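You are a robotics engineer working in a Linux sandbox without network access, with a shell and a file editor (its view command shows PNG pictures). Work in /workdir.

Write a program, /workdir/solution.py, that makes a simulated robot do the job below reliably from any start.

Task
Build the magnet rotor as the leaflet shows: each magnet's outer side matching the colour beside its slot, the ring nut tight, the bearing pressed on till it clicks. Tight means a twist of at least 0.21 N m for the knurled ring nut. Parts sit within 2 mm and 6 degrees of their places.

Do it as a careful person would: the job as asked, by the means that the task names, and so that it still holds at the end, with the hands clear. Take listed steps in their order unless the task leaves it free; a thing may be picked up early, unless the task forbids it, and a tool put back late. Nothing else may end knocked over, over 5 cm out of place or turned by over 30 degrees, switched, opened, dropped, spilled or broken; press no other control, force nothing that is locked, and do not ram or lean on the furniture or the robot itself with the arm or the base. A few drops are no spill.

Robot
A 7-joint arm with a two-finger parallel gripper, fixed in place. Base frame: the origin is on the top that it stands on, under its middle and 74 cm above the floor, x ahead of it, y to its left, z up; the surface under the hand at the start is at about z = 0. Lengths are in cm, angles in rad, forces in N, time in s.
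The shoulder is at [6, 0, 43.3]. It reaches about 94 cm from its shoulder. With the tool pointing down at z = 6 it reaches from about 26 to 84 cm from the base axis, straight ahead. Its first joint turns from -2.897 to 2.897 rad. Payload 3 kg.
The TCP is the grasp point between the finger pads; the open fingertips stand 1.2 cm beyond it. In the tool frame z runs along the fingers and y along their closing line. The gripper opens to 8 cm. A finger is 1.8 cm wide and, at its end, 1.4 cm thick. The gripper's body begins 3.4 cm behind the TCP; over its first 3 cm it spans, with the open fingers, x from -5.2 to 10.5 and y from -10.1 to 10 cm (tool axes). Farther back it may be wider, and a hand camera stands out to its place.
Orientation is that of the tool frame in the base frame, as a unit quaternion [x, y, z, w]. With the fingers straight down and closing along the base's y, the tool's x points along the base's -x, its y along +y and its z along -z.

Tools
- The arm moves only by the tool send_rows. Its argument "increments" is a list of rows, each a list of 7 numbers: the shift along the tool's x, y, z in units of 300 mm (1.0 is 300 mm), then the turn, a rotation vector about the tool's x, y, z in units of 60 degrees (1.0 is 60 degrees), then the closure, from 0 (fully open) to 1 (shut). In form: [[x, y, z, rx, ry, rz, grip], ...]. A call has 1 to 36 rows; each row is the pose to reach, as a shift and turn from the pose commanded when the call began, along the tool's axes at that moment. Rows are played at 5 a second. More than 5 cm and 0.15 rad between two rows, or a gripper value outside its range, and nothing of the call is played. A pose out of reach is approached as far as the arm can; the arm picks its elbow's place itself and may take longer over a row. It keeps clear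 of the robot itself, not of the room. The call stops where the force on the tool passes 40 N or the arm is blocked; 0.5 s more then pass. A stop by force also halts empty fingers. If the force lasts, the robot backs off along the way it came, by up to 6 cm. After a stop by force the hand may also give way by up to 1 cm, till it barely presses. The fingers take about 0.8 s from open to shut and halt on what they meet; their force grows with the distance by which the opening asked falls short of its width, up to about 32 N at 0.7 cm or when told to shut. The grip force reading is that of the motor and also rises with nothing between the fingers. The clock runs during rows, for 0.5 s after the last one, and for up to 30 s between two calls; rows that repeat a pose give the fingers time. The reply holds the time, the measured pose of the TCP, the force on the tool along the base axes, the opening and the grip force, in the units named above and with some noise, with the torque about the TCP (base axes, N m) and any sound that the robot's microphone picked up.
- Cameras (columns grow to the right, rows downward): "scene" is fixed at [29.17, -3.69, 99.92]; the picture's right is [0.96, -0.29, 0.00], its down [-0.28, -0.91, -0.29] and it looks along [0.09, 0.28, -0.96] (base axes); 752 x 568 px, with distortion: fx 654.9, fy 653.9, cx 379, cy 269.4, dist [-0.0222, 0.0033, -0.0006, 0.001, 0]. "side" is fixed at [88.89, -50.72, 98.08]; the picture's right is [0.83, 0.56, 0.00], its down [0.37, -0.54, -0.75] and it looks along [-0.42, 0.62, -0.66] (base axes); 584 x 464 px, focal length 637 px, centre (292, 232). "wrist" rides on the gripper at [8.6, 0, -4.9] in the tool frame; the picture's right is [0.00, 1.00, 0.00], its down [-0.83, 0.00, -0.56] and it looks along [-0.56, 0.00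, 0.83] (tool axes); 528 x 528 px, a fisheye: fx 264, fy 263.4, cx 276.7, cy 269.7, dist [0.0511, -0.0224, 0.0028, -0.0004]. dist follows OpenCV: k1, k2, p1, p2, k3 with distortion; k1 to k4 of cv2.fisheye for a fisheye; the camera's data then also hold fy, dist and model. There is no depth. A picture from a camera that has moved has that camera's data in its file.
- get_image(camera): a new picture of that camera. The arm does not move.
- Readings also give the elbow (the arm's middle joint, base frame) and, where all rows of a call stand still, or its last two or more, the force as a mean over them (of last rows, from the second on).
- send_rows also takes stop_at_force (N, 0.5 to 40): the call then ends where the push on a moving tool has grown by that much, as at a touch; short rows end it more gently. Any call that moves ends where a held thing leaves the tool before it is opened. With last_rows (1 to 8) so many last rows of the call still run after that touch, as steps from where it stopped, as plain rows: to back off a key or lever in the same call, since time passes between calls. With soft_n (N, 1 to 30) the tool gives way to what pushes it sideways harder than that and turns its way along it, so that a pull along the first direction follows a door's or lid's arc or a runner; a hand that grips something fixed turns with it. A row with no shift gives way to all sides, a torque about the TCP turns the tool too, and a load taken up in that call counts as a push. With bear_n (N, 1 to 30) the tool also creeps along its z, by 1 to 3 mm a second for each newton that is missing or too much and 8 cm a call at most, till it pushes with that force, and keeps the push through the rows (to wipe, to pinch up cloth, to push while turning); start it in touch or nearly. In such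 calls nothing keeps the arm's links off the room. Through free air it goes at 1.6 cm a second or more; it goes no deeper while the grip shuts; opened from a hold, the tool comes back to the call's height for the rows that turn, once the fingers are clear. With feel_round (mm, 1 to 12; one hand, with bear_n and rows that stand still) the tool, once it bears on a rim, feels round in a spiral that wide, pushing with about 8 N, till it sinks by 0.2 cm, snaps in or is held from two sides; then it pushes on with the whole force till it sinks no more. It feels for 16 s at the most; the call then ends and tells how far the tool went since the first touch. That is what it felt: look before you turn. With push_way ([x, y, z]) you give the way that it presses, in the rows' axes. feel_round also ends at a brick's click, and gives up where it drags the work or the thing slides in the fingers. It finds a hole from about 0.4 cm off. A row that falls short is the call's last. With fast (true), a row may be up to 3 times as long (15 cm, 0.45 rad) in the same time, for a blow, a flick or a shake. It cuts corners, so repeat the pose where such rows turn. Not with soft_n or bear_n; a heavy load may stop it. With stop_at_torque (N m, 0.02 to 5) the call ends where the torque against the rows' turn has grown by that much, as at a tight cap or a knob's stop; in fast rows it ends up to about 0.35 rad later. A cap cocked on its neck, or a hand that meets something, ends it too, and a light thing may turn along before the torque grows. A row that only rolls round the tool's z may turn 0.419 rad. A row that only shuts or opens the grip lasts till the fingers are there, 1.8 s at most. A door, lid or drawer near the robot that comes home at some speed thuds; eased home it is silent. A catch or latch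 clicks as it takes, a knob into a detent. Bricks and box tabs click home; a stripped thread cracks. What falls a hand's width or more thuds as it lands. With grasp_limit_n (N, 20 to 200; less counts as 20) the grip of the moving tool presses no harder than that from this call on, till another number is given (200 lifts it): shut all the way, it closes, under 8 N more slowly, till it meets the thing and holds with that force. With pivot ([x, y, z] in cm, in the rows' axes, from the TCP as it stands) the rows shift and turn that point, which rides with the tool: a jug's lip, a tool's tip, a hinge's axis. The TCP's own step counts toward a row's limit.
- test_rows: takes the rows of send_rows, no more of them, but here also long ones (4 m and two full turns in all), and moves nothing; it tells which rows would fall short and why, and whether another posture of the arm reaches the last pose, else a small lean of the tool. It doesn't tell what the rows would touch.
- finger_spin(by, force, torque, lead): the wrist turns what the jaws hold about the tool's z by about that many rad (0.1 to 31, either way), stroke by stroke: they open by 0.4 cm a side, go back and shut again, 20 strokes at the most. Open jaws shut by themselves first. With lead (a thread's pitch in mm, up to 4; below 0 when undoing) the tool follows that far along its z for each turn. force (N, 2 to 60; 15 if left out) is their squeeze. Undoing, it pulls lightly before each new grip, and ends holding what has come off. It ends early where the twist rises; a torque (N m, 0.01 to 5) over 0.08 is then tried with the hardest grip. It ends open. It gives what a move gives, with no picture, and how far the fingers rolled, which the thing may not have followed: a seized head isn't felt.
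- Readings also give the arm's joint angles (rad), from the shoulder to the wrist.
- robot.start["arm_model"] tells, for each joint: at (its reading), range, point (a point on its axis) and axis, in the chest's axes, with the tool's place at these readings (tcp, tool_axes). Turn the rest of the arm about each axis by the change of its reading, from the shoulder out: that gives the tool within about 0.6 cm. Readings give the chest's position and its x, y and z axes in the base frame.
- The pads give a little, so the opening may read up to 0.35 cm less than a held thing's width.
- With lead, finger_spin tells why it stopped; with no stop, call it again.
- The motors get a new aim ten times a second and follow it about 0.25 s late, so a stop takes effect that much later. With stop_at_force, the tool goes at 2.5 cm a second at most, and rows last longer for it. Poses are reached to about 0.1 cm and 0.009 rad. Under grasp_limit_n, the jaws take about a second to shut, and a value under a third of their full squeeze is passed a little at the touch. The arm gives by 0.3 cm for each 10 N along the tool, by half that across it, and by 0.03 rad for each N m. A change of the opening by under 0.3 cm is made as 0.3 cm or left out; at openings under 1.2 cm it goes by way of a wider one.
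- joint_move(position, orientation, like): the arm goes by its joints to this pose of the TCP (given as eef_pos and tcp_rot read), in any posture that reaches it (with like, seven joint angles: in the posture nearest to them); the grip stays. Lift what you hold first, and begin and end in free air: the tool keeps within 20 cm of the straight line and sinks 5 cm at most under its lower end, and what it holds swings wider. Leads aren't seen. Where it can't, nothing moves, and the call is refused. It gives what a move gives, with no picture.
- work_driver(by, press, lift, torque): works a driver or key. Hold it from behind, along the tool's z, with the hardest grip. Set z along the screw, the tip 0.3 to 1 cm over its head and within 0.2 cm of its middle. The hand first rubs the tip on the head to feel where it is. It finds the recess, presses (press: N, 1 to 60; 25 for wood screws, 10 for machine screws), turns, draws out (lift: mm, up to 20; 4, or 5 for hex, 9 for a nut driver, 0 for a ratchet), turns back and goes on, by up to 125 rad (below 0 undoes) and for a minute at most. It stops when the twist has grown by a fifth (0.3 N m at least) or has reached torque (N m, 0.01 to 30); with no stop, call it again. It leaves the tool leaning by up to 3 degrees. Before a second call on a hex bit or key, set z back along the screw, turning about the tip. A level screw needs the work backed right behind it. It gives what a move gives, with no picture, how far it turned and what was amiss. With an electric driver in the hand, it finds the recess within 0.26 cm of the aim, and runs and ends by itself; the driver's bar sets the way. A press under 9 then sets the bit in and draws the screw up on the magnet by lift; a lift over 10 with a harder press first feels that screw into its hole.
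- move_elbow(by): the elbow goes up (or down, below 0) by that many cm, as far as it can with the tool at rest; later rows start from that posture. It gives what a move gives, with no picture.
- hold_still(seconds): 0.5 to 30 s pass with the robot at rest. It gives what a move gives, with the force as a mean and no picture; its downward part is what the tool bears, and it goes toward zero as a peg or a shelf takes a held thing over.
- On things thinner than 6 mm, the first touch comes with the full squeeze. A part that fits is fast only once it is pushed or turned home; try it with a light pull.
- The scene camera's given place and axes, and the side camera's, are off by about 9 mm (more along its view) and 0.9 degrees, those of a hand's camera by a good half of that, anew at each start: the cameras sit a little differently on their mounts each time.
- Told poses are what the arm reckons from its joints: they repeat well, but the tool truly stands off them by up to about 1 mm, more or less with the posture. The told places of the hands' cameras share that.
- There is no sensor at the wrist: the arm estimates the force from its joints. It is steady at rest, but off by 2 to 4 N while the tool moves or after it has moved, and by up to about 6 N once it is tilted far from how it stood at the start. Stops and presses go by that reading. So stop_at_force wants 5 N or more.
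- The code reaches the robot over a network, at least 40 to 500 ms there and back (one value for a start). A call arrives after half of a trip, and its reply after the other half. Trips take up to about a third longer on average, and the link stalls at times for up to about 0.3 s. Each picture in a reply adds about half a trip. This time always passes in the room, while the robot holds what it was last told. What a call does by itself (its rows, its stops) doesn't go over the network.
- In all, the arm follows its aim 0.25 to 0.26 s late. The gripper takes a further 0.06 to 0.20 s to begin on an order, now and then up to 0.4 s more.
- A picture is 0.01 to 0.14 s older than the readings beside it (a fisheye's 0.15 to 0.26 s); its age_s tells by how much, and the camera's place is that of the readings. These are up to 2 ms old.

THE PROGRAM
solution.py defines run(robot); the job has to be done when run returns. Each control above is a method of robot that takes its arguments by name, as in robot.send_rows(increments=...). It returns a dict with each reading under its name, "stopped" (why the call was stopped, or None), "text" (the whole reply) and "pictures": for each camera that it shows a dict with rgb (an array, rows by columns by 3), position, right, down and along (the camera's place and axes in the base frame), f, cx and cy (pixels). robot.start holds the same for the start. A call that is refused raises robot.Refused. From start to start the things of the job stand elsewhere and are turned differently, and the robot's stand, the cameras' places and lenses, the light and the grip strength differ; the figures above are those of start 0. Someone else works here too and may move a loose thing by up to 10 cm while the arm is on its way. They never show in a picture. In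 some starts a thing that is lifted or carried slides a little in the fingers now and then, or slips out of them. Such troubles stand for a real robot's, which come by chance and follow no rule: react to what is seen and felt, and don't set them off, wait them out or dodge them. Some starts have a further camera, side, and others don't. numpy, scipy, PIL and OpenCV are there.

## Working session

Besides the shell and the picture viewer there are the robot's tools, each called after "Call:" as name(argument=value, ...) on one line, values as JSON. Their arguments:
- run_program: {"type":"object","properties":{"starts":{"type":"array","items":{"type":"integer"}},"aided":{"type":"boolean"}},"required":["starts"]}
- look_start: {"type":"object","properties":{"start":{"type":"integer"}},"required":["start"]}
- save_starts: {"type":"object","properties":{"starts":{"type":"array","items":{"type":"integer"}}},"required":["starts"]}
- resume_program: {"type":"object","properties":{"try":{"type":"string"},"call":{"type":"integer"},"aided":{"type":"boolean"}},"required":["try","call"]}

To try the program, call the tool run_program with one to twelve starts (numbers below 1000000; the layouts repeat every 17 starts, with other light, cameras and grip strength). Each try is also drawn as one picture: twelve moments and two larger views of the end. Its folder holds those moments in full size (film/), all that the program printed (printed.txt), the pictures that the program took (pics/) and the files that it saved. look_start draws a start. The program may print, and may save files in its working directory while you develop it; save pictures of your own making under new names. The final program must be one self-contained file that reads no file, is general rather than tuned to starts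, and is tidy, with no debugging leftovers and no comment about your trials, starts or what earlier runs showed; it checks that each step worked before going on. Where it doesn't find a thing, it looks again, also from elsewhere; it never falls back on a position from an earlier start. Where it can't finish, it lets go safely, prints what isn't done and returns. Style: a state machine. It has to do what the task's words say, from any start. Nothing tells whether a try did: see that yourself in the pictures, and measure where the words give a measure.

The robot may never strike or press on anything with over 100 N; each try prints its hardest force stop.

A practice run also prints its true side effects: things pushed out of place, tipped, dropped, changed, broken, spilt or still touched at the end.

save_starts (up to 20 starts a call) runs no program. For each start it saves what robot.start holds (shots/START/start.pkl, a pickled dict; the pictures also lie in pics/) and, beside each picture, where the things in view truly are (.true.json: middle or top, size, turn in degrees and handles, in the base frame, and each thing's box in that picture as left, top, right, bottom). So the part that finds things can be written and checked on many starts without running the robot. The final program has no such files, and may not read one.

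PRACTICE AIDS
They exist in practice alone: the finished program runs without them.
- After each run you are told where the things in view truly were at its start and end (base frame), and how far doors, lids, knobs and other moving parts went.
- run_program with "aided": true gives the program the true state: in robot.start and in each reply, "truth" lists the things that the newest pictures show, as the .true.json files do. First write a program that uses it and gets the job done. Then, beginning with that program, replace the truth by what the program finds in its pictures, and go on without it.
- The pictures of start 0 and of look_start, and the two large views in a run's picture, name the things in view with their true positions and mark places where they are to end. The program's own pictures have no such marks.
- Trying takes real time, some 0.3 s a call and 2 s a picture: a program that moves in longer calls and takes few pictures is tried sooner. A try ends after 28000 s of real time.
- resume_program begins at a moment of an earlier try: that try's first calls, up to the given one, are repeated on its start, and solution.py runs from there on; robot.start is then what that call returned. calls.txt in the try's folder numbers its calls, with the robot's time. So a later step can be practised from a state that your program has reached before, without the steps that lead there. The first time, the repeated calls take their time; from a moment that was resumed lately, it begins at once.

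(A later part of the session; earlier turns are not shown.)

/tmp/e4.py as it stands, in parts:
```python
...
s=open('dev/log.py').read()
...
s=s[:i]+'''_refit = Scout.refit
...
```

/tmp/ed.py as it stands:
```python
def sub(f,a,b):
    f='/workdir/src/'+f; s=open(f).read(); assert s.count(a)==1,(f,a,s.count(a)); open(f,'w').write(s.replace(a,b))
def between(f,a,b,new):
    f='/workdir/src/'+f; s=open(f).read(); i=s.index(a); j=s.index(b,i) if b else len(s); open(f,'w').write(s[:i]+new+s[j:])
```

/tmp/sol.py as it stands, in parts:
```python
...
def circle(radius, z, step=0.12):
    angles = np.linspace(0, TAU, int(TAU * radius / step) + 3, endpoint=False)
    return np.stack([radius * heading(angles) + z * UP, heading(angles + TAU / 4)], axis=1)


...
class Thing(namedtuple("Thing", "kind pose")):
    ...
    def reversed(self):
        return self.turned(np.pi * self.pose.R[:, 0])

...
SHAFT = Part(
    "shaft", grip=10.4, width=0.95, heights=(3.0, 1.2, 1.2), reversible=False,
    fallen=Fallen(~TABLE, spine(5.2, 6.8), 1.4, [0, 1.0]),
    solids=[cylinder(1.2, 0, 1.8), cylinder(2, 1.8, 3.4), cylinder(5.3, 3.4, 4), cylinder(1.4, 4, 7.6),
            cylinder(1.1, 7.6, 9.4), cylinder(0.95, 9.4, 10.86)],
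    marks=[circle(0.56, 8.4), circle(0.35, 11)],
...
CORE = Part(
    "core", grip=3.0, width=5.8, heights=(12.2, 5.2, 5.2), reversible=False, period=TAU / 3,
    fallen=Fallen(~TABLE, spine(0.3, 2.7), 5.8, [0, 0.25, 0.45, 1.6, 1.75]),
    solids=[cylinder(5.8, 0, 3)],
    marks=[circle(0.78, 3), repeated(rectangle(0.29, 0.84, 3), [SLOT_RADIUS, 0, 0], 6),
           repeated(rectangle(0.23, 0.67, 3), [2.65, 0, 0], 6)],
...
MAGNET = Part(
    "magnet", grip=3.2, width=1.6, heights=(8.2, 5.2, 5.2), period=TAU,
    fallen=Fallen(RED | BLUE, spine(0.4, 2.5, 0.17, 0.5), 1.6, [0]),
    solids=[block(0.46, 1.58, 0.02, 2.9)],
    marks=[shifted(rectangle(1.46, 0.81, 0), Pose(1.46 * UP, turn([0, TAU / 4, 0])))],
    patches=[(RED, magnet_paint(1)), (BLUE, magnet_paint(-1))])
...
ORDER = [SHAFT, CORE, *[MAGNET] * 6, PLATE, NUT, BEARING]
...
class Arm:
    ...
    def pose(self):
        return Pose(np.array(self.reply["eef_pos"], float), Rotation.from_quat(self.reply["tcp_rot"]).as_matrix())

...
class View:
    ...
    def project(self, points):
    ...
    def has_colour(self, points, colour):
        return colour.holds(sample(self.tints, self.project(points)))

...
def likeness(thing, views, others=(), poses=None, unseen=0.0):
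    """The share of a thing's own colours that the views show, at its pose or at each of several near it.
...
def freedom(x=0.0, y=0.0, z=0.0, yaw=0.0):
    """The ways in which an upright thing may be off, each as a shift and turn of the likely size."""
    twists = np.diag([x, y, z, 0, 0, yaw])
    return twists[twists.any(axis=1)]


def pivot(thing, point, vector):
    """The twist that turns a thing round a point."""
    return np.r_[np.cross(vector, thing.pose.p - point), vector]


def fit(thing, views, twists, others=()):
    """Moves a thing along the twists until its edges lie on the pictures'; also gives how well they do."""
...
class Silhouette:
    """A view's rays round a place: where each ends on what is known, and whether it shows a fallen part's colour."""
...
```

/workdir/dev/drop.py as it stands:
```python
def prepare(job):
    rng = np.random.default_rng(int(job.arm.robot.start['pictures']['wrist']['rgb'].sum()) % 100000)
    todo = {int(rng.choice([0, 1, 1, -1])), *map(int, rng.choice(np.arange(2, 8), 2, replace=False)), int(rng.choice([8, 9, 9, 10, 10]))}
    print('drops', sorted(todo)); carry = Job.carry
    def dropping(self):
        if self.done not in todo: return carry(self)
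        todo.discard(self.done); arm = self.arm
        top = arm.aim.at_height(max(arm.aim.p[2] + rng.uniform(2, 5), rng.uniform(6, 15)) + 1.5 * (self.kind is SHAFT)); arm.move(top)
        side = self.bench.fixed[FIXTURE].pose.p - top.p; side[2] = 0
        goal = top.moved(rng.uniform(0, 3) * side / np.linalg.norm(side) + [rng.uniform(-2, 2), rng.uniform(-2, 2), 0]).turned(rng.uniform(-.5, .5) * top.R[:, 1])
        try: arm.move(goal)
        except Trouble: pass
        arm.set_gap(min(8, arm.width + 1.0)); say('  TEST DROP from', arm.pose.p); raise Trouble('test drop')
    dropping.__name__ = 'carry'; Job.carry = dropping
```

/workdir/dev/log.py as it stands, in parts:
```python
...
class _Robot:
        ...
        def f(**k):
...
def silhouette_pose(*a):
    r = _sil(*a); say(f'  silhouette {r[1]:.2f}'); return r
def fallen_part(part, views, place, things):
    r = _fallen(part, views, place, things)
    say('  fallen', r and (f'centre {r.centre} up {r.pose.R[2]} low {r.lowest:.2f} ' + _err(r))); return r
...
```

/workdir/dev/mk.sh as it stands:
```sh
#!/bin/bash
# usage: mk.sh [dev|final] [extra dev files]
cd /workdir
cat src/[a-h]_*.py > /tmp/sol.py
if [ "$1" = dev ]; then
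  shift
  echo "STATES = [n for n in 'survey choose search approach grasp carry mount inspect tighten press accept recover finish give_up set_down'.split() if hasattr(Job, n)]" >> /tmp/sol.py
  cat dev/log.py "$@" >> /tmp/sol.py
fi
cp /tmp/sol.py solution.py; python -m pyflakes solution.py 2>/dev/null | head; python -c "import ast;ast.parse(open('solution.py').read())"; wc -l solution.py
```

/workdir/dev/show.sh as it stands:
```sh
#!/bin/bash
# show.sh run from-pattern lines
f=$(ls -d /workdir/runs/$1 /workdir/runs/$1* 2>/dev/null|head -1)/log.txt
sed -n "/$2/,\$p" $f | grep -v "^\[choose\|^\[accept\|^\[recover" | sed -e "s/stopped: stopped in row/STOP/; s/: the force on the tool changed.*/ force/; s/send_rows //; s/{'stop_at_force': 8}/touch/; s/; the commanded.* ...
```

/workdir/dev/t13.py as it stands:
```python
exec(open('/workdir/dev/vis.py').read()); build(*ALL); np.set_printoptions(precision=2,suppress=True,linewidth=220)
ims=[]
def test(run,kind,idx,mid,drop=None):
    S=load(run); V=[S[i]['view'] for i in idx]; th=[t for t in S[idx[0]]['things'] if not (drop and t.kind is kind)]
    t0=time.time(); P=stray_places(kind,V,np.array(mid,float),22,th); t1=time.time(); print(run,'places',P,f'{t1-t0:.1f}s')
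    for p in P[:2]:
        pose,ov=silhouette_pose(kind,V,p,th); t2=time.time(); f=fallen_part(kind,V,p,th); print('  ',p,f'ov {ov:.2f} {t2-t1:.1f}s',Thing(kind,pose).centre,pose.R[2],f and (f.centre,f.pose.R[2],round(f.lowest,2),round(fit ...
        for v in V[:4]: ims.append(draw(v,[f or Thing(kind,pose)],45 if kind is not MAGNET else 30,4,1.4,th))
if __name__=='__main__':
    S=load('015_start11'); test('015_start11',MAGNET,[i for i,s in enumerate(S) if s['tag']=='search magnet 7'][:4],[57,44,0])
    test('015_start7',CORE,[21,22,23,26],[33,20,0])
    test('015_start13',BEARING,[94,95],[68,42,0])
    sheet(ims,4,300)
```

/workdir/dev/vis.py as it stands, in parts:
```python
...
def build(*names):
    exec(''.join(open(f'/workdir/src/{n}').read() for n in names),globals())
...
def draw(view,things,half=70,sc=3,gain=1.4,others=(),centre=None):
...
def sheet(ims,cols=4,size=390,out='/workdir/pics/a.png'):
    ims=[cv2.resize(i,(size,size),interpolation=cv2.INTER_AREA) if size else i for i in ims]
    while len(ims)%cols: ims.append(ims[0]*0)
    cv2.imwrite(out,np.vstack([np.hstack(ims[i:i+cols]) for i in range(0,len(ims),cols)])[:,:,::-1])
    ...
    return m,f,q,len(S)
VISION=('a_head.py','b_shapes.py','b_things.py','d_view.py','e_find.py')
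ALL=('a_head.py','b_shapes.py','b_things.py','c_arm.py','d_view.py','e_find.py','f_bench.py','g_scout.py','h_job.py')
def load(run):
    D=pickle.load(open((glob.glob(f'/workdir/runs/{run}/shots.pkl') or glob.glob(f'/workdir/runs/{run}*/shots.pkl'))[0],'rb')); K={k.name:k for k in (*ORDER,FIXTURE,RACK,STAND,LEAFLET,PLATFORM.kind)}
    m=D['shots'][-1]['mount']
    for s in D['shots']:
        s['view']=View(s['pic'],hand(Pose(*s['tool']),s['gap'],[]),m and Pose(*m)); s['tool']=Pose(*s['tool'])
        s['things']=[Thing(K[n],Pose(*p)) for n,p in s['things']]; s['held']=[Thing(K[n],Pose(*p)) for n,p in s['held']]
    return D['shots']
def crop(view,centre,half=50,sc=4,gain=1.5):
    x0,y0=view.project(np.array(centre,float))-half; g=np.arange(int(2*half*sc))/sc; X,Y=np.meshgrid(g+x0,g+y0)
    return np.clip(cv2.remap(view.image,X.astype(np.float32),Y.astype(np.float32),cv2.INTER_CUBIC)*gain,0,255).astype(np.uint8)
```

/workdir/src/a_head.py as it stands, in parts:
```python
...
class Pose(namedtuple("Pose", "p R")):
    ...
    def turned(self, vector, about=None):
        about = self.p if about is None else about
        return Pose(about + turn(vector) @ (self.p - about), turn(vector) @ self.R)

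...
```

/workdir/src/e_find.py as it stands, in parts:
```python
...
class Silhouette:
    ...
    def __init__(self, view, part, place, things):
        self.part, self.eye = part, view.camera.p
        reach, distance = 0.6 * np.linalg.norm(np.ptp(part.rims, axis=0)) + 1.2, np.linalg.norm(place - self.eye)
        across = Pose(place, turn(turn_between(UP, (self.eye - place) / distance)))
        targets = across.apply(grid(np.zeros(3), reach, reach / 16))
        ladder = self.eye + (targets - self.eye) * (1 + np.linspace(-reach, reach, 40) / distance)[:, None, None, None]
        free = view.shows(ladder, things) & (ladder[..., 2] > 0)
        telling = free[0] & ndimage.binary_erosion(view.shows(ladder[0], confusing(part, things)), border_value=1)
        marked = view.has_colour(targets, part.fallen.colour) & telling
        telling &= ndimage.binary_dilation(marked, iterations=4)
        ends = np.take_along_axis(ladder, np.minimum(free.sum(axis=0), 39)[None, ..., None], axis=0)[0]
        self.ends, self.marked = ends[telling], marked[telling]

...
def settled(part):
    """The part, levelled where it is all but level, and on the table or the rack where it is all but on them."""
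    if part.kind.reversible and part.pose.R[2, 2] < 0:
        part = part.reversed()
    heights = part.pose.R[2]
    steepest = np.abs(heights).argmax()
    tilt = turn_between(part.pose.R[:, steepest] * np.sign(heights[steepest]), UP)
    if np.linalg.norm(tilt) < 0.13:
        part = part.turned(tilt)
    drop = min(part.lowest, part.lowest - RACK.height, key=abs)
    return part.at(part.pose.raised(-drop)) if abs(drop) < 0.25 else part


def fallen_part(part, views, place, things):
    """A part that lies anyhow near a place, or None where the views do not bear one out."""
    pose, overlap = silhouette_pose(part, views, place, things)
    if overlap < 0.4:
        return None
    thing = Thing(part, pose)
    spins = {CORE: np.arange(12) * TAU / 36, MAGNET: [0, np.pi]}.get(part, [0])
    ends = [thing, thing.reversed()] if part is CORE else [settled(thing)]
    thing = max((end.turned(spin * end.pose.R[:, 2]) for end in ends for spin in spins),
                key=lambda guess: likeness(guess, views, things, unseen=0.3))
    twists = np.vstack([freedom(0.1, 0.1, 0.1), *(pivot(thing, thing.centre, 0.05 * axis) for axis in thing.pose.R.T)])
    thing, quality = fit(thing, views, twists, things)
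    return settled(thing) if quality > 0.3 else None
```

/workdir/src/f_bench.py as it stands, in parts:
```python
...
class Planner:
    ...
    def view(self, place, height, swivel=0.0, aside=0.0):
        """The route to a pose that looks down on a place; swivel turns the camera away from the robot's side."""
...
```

```bash
cd /workdir; dev/show.sh 017_start17 'TEST DROP' 22; echo; grep -h "fallen\|rescue\|TROUBLE\|TEST\|^\[set_down\|stray\|silh" runs/017_start31/log.txt | sed 's/ cpu[0-9]*//; s/  */ /g' | cut -c1-190
```

```text
 TEST DROP from [28.84 22.93 17.51]
[search] shaft 0 t128 call 46 p [28.84 22.93 17.51] yaw -135 lean 0.32 gap 2.0
 #50 joint_move REFUSED it found no way there; nothing moved
s11 #61 joint_move REFUSED it found no way there; nothing moved
s12 sightings shaft n2 [0.12, 0.08, 0.06] at [18.81 17.13 -0.69] err [1.81 1.23 2.64] dyaw -0 tilt 107/0
 stray n2 half 20 [15.57 17.15 0.4 ] [11.97 3.95 2.8 ] true ([17.0, 15.9, 2.1], 107)
 #64 joint_move REFUSED it found no way there; nothing moved
s13s14s15s16 sightings shaft n4 [0.05] at [18.27 16.6 -0.87] err [1.27 0.7 2.46] dyaw -0 tilt 107/0
 stray n4 half 3 [17.97 16.85 2.8 ] true ([17.0, 15.9, 2.1], 107)
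 silhouette 0.50
 fallen centre [17. 15.89 2.24] up [ 0.03 0.97 -0.23] low 0.00 at [21.28 18.98 3.51] err [ 0. -0.01 0.14] dyaw 0 tilt 107/104
 rescue None 1s
 TROUBLE the hand can't get at the shaft
[search] shaft 0 t194 call 82 p [23.08 30.57 17.02] yaw 121 lean -0.00 gap 8.0
s17 #89 joint_move REFUSED it found no way there; nothing moved
s18s19 sightings shaft n3 [0.07, 0.05, 0.01] at [17.98 16.82 -0.51] err [0.98 0.92 2.82] dyaw -0 tilt 107/0
 stray n3 half 20 [15.2 14.39 0.4 ] [19.4 17.69 2.8 ] true ([17.0, 15.9, 2.1], 107)
s20s21s22s23 sightings shaft n4 [0.05] at [17.85 17.14 -0.65] err [0.85 1.24 2.68] dyaw -0 tilt 107/0
 stray n4 half 3 [16.4 15.59 1.6 ] true ([17.0, 15.9, 2.1], 107)
 silhouette 0.50
 fallen centre [17.05 15.93 2.17] up [-0.87 0.42 -0.27] low 0.00 at [21.27 19.02 3.63] err [0.05 0.03 0.07] dyaw 0 tilt 107/106
 rescue None 0s

 TROUBLE the shaft does not go on
 TEST DROP from [49.68 41.08 11.19]
 stray n3 half 20 [64.77 48.57 0.4 ] [29.67 57.27 2.8 ] [49.47 43.17 0.4 ] true ([49.5, 40.6, 1.5], 0)
 stray n4 half 3 [49.21 42.35 0.4 ] true ([49.5, 40.6, 1.5], 0)
 TEST DROP from [70.27 29.22 12.2 ]
 stray n3 half 20 [71.43 14.22 0.4 ] [61.23 31.22 1.6 ] true ([67.8, 31.0, 1.9], 0)
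 stray n4 half 3 [71.43 14.22 0.4 ] true ([71.5, 14.6, 0.3], 90)
 silhouette 0.92
 fallen centre [71.5 14.5 0.23] up [-1. -0. 0.] low 0.00 at [71.15 15.91 0.23] err [ 0. -0.1 -0.07] dyaw 22 tilt 90/90
 TEST DROP from [64.86 32.58 8.17]
 stray n3 half 20 [71.43 33.39 1.6 ] true ([61.4, 31.0, 1.9], 0)
 stray n4 half 3 [71.43 33.39 1.6 ] true ([72.3, 33.6, 0.8], 90)
 silhouette 0.76
 fallen centre [72.29 33.41 0.79] up [-0.46 0.89 0.02] low 0.00 at [70.84 33.35 0.75] err [-0.01 -0.19 -0.01] dyaw -1 tilt 90/89
 rescue cost 2.12 w 1.6 gap 3.0 lean 0.45 at [71.68 13.77 1.57] tilt 0.00 6s
[set_down] magnet 6 t615 call 397 p [71.69 13.85 3.62] yaw -76 lean 0.44 gap 1.48
 stray n3 half 20 [56.79 30.94 2.8 ] true ([56.6, 31.0, 2.9], 0)
 stray n4 half 3 [56.59 30.74 2.8 ] true ([56.6, 31.0, 2.9], 0)
 silhouette 0.83
 fallen centre [56.57 30.93 2.83] up [-0. 0. 1.] low 1.40 at [56.57 30.93 1.38] err [-0.03 -0.07 -0.07] dyaw 0 tilt 0/0
 rescue cost 1.15 w 3.0 gap 4.4 lean -0.20 at [72.27 33.91 1.49] tilt 1.57 4s
[set_down] magnet 7 t732 call 477 p [72.23 33.96 3.5 ] yaw -88 lean -0.20 gap 2.87
 stray n3 half 20 [58.72 10.28 1.6 ] true ([58.9, 10.1, 0.8], 90)
 stray n4 half 3 [58.72 10.68 0.4 ] true ([58.9, 10.1, 0.8], 90)
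 silhouette 0.75
 fallen centre [58.86 10.05 0.79] up [-0. 1. 0.] low 0.00 at [58.79 11.5 0.79] err [-0.04 -0.05 -0.01] dyaw 0 tilt 90/90
 rescue cost 1.50 w 0.5 gap 1.9 lean 0.45 at [58.89 9.55 1.57] tilt 0.00 3s
[set_down] magnet 7 t806 call 525 p [58.87 9.61 3.57] yaw -86 lean 0.44 gap 0.43
 stray n3 half 20 [56.62 30.93 2.8 ] true ([56.7, 31.0, 2.9], 180)
 stray n4 half 3 [56.62 30.93 2.8 ] true ([56.7, 31.0, 2.9], 180)
 silhouette 0.84
 fallen centre [56.64 30.93 2.83] up [-0. -0. 1.] low 1.40 at [56.64 30.93 1.38] err [-0.06 -0.07 -0.07] dyaw -0 tilt 180/0
 TEST DROP from [57.36 41.6 14.13]
 stray n3 half 20 [51.49 35.93 0.4 ] [68.49 33.53 2.8 ] [55.29 33.33 2.8 ] true ([51.8, 36.0, 0.6], 0)
 stray n4 half 3 [51.6 35.98 0.4 ] true ([51.8, 36.0, 0.6], 0)
```

```bash
cd /workdir; grep -h "fallen\|rescue\|TROUBLE\|TEST\|^\[set_down\|stray.*half 20" runs/017_start32/log.txt | sed 's/ cpu[0-9]*//; s/  */ /g; s/; the commanded.*//; s/ at \[[^]]*\] err/ err/' | cut -c1-170; python dev/stats.py 017 | grep "^mount\|^height\|^\[("
```

```text
 TEST DROP from [45.54 29.74 11.27]
 stray n3 half 20 [43.07 30.09 2.8 ] true ([43.4, 30.0, 1.5], 0)
 TROUBLE the arm was stopped: stopped in row 3: the held thing left the tool
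 stray n3 half 20 [43.07 30.67 2.8 ] true ([43.3, 30.4, 1.5], 0)
 TEST DROP from [57.5 53.69 10.63]
 stray n3 half 20 [59.71 61.1 0.4 ] true ([56.9, 51.2, 1.9], 0)
 fallen centre [59.81 61.34 0.23] up [ 1. -0. 0.] low 0.00 err [ 0.01 0.04 -0.07] dyaw -125 tilt 90/90
 TROUBLE the arm was stopped: stopped in row 4: the held thing left the tool
 stray n3 half 20 [52.33 46.9 1.6 ] true ([52.3, 46.7, 1.9], 0)
 fallen centre [52.38 46.72 1.83] up [ 0. -0. 1.] low 0.40 err [ 0.08 0.02 -0.07] dyaw -1 tilt 0/0
 TEST DROP from [53.3 46.32 8.51]
 stray n3 half 20 [54.61 45.21 1.6 ] true ([55.5, 45.3, 0.8], 90)
 fallen centre [55.46 45.45 1.01] up [ 0.93 -0.38 0.01] low 0.53 err [-0.04 0.15 0.21] dyaw -2 tilt 90/89
 rescue cost 2.48 w 1.6 gap 3.0 lean 0.42 at [59.26 60.83 1.56] tilt 0.00 4s
[set_down] magnet 6 t722 call 436 p [59.34 60.93 3.54] yaw -137 lean 0.40 gap 1.48
 stray n3 half 20 [53.55 47.88 2.8 ] true ([53.5, 47.8, 2.9], 0)
 fallen centre [53.47 47.88 2.83] up [ 0. -0. 1.] low 1.40 err [-0.03 0.08 -0.07] dyaw 0 tilt 0/0
 rescue None 1s
 TROUBLE the hand can't get at the magnet
 stray n3 half 20 [56.26 45.45 0.4 ] true ([55.5, 45.3, 0.8], 90)
 fallen centre [55.59 45.08 0.56] up [0.84 0.54 0.01] low 0.00 err [ 0.09 -0.22 -0.24] dyaw -0 tilt 90/90
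 rescue None 1s
 TROUBLE the hand can't get at the magnet
 stray n3 half 20 [55.59 45.28 0.4 ] true ([55.5, 45.3, 0.8], 90)
 fallen centre [55.6 44.93 0.96] up [0.95 0.28 0.16] low 0.33 err [ 0.1 -0.37 0.16] dyaw 29 tilt 90/81
 rescue None 1s
 TROUBLE the hand can't get at the magnet
 stray n3 half 20 [56. 45.33 0.4 ] true ([55.5, 45.3, 0.8], 90)
 fallen centre [55.51 45.46 0.99] up [ 0.9 -0.43 0.02] low 0.47 err [0.01 0.16 0.19] dyaw -3 tilt 90/89
 rescue None 1s
 TROUBLE the hand can't get at the magnet
 stray n3 half 20 [55.51 45.26 0.4 ] true ([55.5, 45.3, 0.8], 90)
 fallen centre [55.51 45.46 0.98] up [ 0.9 -0.43 0.01] low 0.48 err [0.01 0.16 0.18] dyaw -1 tilt 90/90
 rescue None 1s
 TROUBLE the hand can't get at the magnet
 stray n3 half 20 [55.71 45.26 1.6 ] true ([55.5, 45.3, 0.8], 90)
 fallen centre [55.58 45.1 0.74] up [0.74 0.67 0.09] low 0.00 err [ 0.08 -0.2 -0.06] dyaw 2 tilt 90/85
 rescue None 0s
 TROUBLE the hand can't get at the magnet
 stray n3 half 20 [55.78 45.3 0.4 ] true ([55.5, 45.3, 0.8], 90)
 fallen centre [55.55 45.39 0.8 ] up [0.17 0.99 0. ] low 0.00 err [0.05 0.09 0. ] dyaw -1 tilt 90/90
 rescue cost 3.16 w 0.5 gap 1.9 lean 0.42 at [57.02 45.7 1.57] tilt 3.14 1s
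[set_down] magnet 7 t1102 call 676 p [57.02 45.46 3.59] yaw 7 lean 0.41 gap 0.43
 stray n3 half 20 [55.97 50.34 1.6 ] true ([55.7, 50.1, 2.9], 0)
 fallen centre [55.74 50.19 2.83] up [ 0. -0. 1.] low 1.40 err [ 0.04 0.09 -0.07] dyaw -0 tilt 0/0
 TEST DROP from [35.16 46.86 12.23]
 stray n3 half 20 [35.76 45.66 0.4 ] [22.76 34.06 2.8 ] [49.56 48.26 2.8 ] true ([35.8, 46.0, 0.6], 0)
 TROUBLE the bearing is not where it was
 stray n3 half 20 [50.54 61.2 0.4 ] true ([50.6, 61.1, 0.4], 0)
 TROUBLE the arm was stopped: the held thing left the tool
 stray n3 half 20 [46.97 51.81 0.4 ] true ([47.0, 52.1, 0.4], 180)
 TROUBLE the arm was stopped: the held thing left the tool
 stray n3 half 20 [45.95 46.16 1.6 ] [33.95 31.16 0.4 ] true ([46.0, 46.4, 0.4], 180)
mount core {'t': 2}
mount magnet {'t': 8, 'tt': 2, 'ttttt': 1, 'ttt': 1}
mount plate {'t': 2}
mount ring nut {'t': 2}
mount bearing {'ttf(snap)': 1, 'ttf': 1}
height shaft {'1.2': 2}
height core {'5.2': 1, '5.1': 1}
height magnet {'5.5': 2, '5.2': 5, '5.3': 3, '5.6': 2}
height plate {'8.2': 1, '8.1': 1}
height ring nut {'9.5': 2, '8.9': 2}
height bearing {'10.6': 2}
[('start31', 'bearing', 'tb'), ('start32', 'magnet', 'tb'), ('start32', 'magnet', 'tb'), ('start32', 'bearing', 'tbb(snap)')]
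```

```bash
cd /workdir; grep -n "silhouette\|shot" runs/017_start32/log.txt | grep -B4 "silhouette" | awk '/shot/{a=a" "$3} /silhouette/{print a, $3; a=""}' | sed -n 3,12p
cat > dev/t16.py <<'E'
exec(open('/workdir/dev/vis.py').read()); build(*ALL); np.set_printoptions(precision=2,suppress=True,linewidth=220)
import re
def cases(run):
    S=load(run); L=open(glob.glob(f'/workdir/runs/{run}/log.txt')[0]).read().split('\n'); out=[]; last=[]
    for l in L:
        m=re.match(r'  shot (\d+)',l)
        if m: last.append(int(m[1]))
        m=re.match(r'\[\w+\] ([a-z ]+) \d',l)
        if m: kind={k.name:k for k in ORDER}[m[1]]
        m=re.match(r'  stray n(\d) half 3 \[(.*?)\].* true \((\[.*?\]), (\d+)',l)
        if m: out.append((kind,[S[i] for i in last[-int(m[1]):]],np.array(m[2].split(),float),np.array(eval(m[3])),int(m[4])))
    return out
if __name__=='__main__':
    C=[c for c in cases('017_start32') if c[0] is MAGNET and abs(c[3][0]-55.5)<.1]; ims=[]
    for kind,sh,place,true,tilt in C[:2]:
        V=[s['view'] for s in sh]; th=sh[0]['things']; f=fallen_part(kind,V,place,th)
        for v in V: ims.append(draw(v,[f],35,4,1.4,th,true))
        if len(ims)==4:
          for v in V:
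            im=crop(v,true,35,4); s=Silhouette(v,kind,place,th)
            for p,m in zip(v.project(s.ends),s.marked): cv2.circle(im,tuple(((p-v.project(true)+35)*4).astype(int)),2,(255,255,0) if m else (0,0,0),-1)
            ims.append(im)
    sheet(ims,4,280)
E
python dev/t16.py
```

```text
 74 75 76 77 0.64
 97 98 99 100 0.82
 110 111 112 113 0.66
 117 118 119 120 0.66
 124 125 126 127 0.67
 131 132 133 134 0.67
 138 139 140 141 0.67
 145 146 147 148 0.74
 156 157 158 159 0.77
```

View /workdir/pics/a.png

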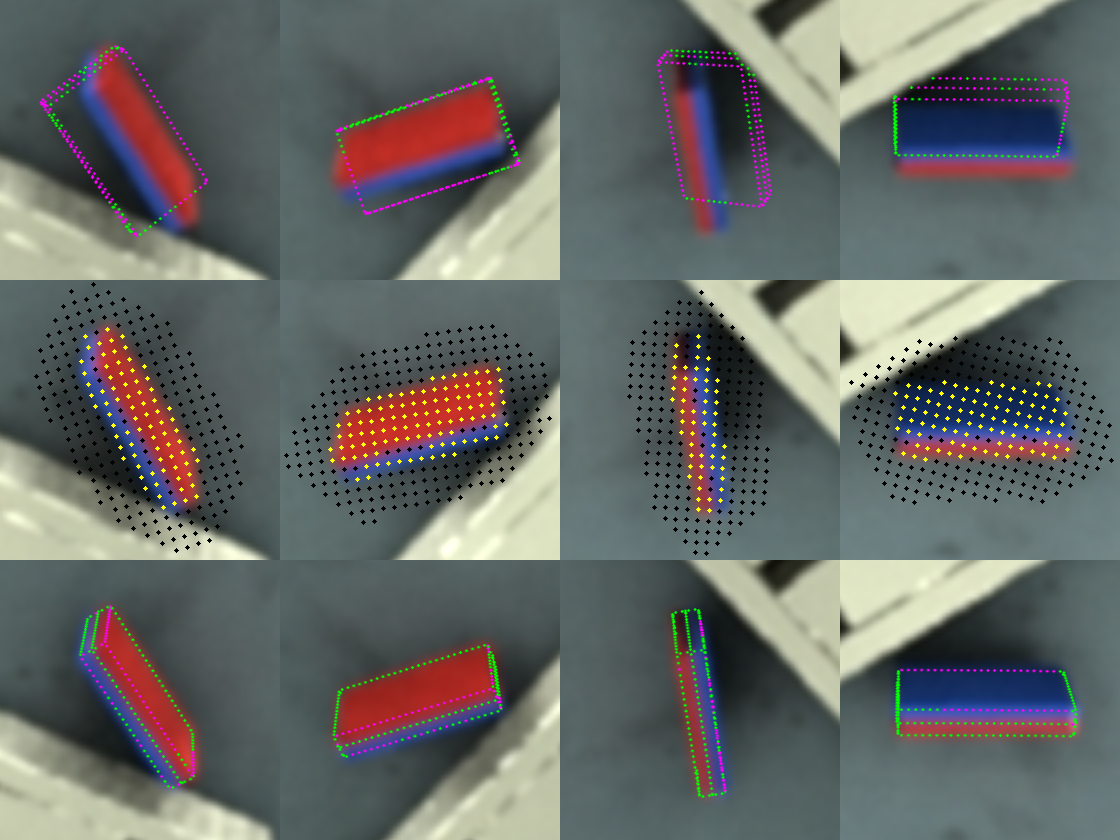

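```bash
cd /workdir; cat > dev/t17.py <<'E'
__name__='x'; exec(open('/workdir/dev/t16.py').read())
for run in sys.argv[1:]:
  for kind,sh,place,true,tilt in cases(run):
    if kind not in (MAGNET,SHAFT): continue
    V=[s['view'] for s in sh]; th=sh[0]['things']; t0=time.time(); pose,ov=silhouette_pose(kind,V,place,th); t1=time.time(); f=fallen_part(kind,V,place,th)
    print(kind.name,true,tilt,'off',place-true,f'ov {ov:.2f} {t1-t0:.1f}s',Thing(kind,pose).centre-true,pose.R[2],'|',f and (f.centre-true),f and f.pose.R[2],f and round(fit(f,V,freedom(.01,.01),th)[1],2))
E
python dev/t17.py 017_start32
```

```text
magnet [59.8 61.3  0.3] 90 off [-0.09 -0.2   0.1 ] ov 0.93 1.5s [-0.02 -0.    0.21] [-1.    0.01  0.02] | [ 0.    0.04 -0.07] [ 1. -0.  0.] 0.7
magnet [52.3 46.7  1.9] 0 off [ 0.03  0.   -0.3 ] ov 0.78 1.5s [ 0.11 -0.    0.11] [-0.03  0.   -1.  ] | [ 0.09  0.02 -0.07] [ 0. -0.  1.] 0.77
magnet [55.5 45.3  0.8] 90 off [ 0.31  0.11 -0.4 ] ov 0.65 1.7s [ 0.   -0.02  0.02] [ 0.92 -0.38  0.04] | [-0.09  0.28 -0.27] [ 0.9  -0.43  0.03] 0.45
magnet [53.5 47.8  2.9] 0 off [ 0.05  0.08 -0.1 ] ov 0.80 1.5s [-0.02  0.02  0.07] [ 0.06 -0.04 -1.  ] | [-0.03  0.08 -0.07] [-0. -0.  1.] 0.65
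magnet [55.5 45.3  0.8] 90 off [-0.44 -0.05 -0.4 ] ov 0.71 1.7s [ 0.07 -0.02  0.06] [-0.23  0.97 -0.04] | [ 0.05 -0.02 -0.01] [ 0. -1.  0.] 0.73
magnet [55.5 45.3  0.8] 90 off [ 0.49  0.18 -0.4 ] ov 0.73 1.6s [ 0.05  0.03 -0.05] [ 0.28 -0.96  0.01] | [ 0.04  0.09 -0.  ] [0.2  0.98 0.  ] 0.61
magnet [55.5 45.3  0.8] 90 off [ 0.7   0.23 -0.4 ] ov 0.72 1.6s [0.   0.01 0.15] [ 0.21 -0.98  0.03] | [0.01 0.01 0.01] [0.14 0.99 0.01] 0.57
magnet [55.5 45.3  0.8] 90 off [ 0.41  0.16 -0.4 ] ov 0.67 1.6s [-0.03  0.01  0.06] [-0.92  0.38 -0.12] | [ 0.09 -0.21 -0.23] [0.85 0.52 0.02] 0.41
magnet [55.5 45.3  0.8] 90 off [ 0.41  0.16 -0.4 ] ov 0.72 1.7s [ 0.   -0.02  0.13] [ 0.23 -0.97 -0.07] | [ 0.06 -0.03 -0.01] [ 0. -1.  0.] 0.73
magnet [55.5 45.3  0.8] 90 off [ 0.08  0.   -0.4 ] ov 0.73 1.6s [ 0.03  0.06 -0.03] [-0.25 -0.97 -0.02] | [0.03 0.07 0.03] [ 0.16 -0.99  0.02] 0.6
magnet [55.7 50.1  2.9] 0 off [-0.13  0.24 -0.1 ] ov 0.77 1.5s [0.13 0.06 0.08] [-0.02  0.01 -1.  ] | [ 0.04  0.09 -0.07] [ 0. -0.  1.] 0.79
```

```bash
cd /workdir; cat > /tmp/e5.py <<'E'
exec(open('/tmp/ed.py').read())
f='e_find.py'
sub(f,'marked = view.has_colour(targets, part.fallen.colour) & telling','marked = ndimage.binary_closing(view.has_colour(targets, part.fallen.colour)) & telling')
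sub(f,'np.linalg.norm(tilt) < 0.13','np.linalg.norm(tilt) < 0.17')
between(f,'    thing = Thing(part, pose)\n',None,'''    thing = Thing(part, pose)
    spins = np.linspace(0, part.period, 16 if part.period else 1, endpoint=False)
    ends = [thing, thing.reversed()] if part is CORE else [settled(thing)]
    guesses = sorted((end.turned(spin * end.pose.R[:, 2]) for end in ends for spin in spins),
                     key=lambda guess: -likeness(guess, views, things, unseen=0.3))
    fits = []
    for guess in guesses[:3]:
        turns = [pivot(guess, guess.centre, 0.08 * axis) for axis in guess.pose.R.T]
        fits.append(fit(guess, views, np.vstack([freedom(0.1, 0.1, 0.1), *turns]), things))
    thing, quality = max(fits, key=lambda fitted: fitted[1])
    return settled(thing) if quality > 0.3 else None
''')
E
python /tmp/e5.py; (python dev/t17.py 017_start32 > /tmp/a.txt & python dev/t17.py 017_start31 017_start17 | head -9 > /tmp/b.txt; wait); cat /tmp/a.txt /tmp/b.txt | sed 's/off \[[^]]*\]//; s/  */ /g'; python dev/t13.py | sed 's/  */ /g'
```

```text
magnet [59.8 61.3 0.3] 90 ov 0.93 1.6s [-0.02 -0. 0.21] [-1. 0.01 0.02] | [-0.02 0.01 -0.07] [ 1. -0. 0.] 0.7
magnet [52.3 46.7 1.9] 0 ov 0.85 1.4s [ 0.13 -0.04 0.14] [-0.03 -0. -1. ] | [ 0.09 0. -0.07] [-0. -0. 1.] 0.79
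magnet [55.5 45.3 0.8] 90 ov 0.71 1.8s [0.04 0. 0.02] [-0.92 -0.36 -0.13] | [-0.02 0.01 -0.01] [-0. -1. 0.] 0.73
magnet [53.5 47.8 2.9] 0 ov 0.87 1.7s [-0.03 0.07 0.09] [0.06 0.04 1. ] | [-0.04 0.08 -0.07] [ 0. -0. 1.] 0.66
magnet [55.5 45.3 0.8] 90 ov 0.79 1.7s [ 0.05 -0.02 0.11] [-0.23 0.97 -0.03] | [ 0.03 0.02 -0.01] [-0. 1. 0.] 0.78
magnet [55.5 45.3 0.8] 90 ov 0.78 1.7s [ 0.11 -0.04 0.19] [-0.16 -0.98 0.08] | [ 0.06 -0.02 -0.01] [ 0. -1. 0.] 0.74
magnet [55.5 45.3 0.8] 90 ov 0.72 1.8s [0.07 0.04 0.12] [-0.9 -0.45 -0. ] | [ 0. 0.03 -0.01] [-0. -1. 0.] 0.7
magnet [55.5 45.3 0.8] 90 ov 0.80 1.6s [ 0.06 -0.03 0.1 ] [ 0.24 -0.96 -0.11] | [ 0.05 -0.02 -0.01] [ 0. -1. 0.] 0.72
magnet [55.5 45.3 0.8] 90 ov 0.72 1.7s [ 0.04 -0.03 -0.06] [-0.92 -0.39 0.05] | [ 0.05 0.02 -0.01] [-0. -1. 0.] 0.73
magnet [55.5 45.3 0.8] 90 ov 0.74 1.6s [ 0.03 -0.01 0.03] [-0.91 0.41 0.03] | [ 0.03 0.05 -0.01] [-0. -1. 0.] 0.7
magnet [55.7 50.1 2.9] 0 ov 0.85 1.5s [ 0.09 0.09 -0.02] [-0.02 0.05 1. ] | [ 0.04 0.09 -0.07] [ 0. -0. 1.] 0.79
magnet [71.5 14.6 0.3] 90 ov 0.92 1.9s [-0.01 -0.03 0.15] [ 1. -0.1 0.02] | [-0. -0.08 -0.07] [-1. -0. 0.] 0.8
magnet [72.3 33.6 0.8] 90 ov 0.82 1.6s [-0.04 -0.12 0.14] [-0.4 0.91 0.05] | [-0.02 -0.03 -0.01] [0. 1. 0.] 0.75
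magnet [56.6 31. 2.9] 0 ov 0.90 1.5s [-0.05 -0.13 0.06] [ 0.01 -0.02 -1. ] | [-0.03 -0.07 -0.07] [-0. -0. 1.] 0.78
magnet [58.9 10.1 0.8] 90 ov 0.80 1.6s [-0.07 -0.06 0.16] [-0.1 -0.99 0.11] | [-0.04 -0.05 -0.01] [-0. 1. 0.] 0.84
magnet [56.7 31. 2.9] 180 ov 0.91 1.5s [-0.04 -0.05 0.04] [-0.02 0.03 1. ] | [-0.06 -0.07 -0.07] [-0. -0. 1.] 0.83
shaft [17. 15.9 2.1] 107 ov 0.58 4.5s [-0.07 -0.07 0.11] [-0.95 0.1 -0.28] | [0.09 0.04 0.05] [-0.96 0.07 -0.28] 0.51
shaft [17. 15.9 2.1] 107 ov 0.55 5.1s [-0.15 -0.16 0.16] [ 0.92 -0.31 -0.22] | [-0.02 0.07 0.11] [ 0.94 -0.22 -0.25] 0.4
shaft [17. 15.9 2.1] 107 ov 0.57 5.0s [-0.17 0.05 0.14] [-0.9 0.3 -0.31] | [0.03 0.19 0.03] [-0.93 0.23 -0.29] 0.38
shaft [17. 15.9 2.1] 107 ov 0.57 4.9s [-0.12 -0.15 0.09] [-0.87 -0.42 -0.26] | [0.1 0.05 0.03] [-0.84 -0.47 -0.29] 0.5
015_start11 places [array([59.6, 46.4, 1.6])] 1.3s
 [59.6 46.4 1.6] ov 0.92 1.6s [59.54 46.31 1.81] [-1. 0.07 -0.04] (array([59.58, 46.34, 1.63]), array([1., 0., 0.]), np.float64(1.4), 0.87)
015_start7 places [array([35.4, 16.4, 2.8])] 0.8s
 [35.4 16.4 2.8] ov 0.91 2.3s [35.17 16.05 1.51] [-0.01 -0. 1. ] (array([35.2 , 15.98, 1.5 ]), array([-0., -0., -1.]), np.float64(0.0), 0.68)
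015_start13 places [array([68.4, 42.6, 0.4])] 0.7s
 [68.4 42.6 0.4] ov 0.95 1.0s [68.26 42.77 0.83] [0.09 0.11 0.99] (array([68.32, 42.76, 0.4 ]), array([-0., -0., 1.]), np.float64(-0.0), 0.88)
```

```bash
cd /workdir; sed -i 's/if overlap < 0.4:/if overlap < 0.33:/' src/e_find.py; dev/mk.sh dev dev/drop.py; rm -rf /tmp/src_018; cp -r src /tmp/src_018
```

```text
1956 solution.py
```

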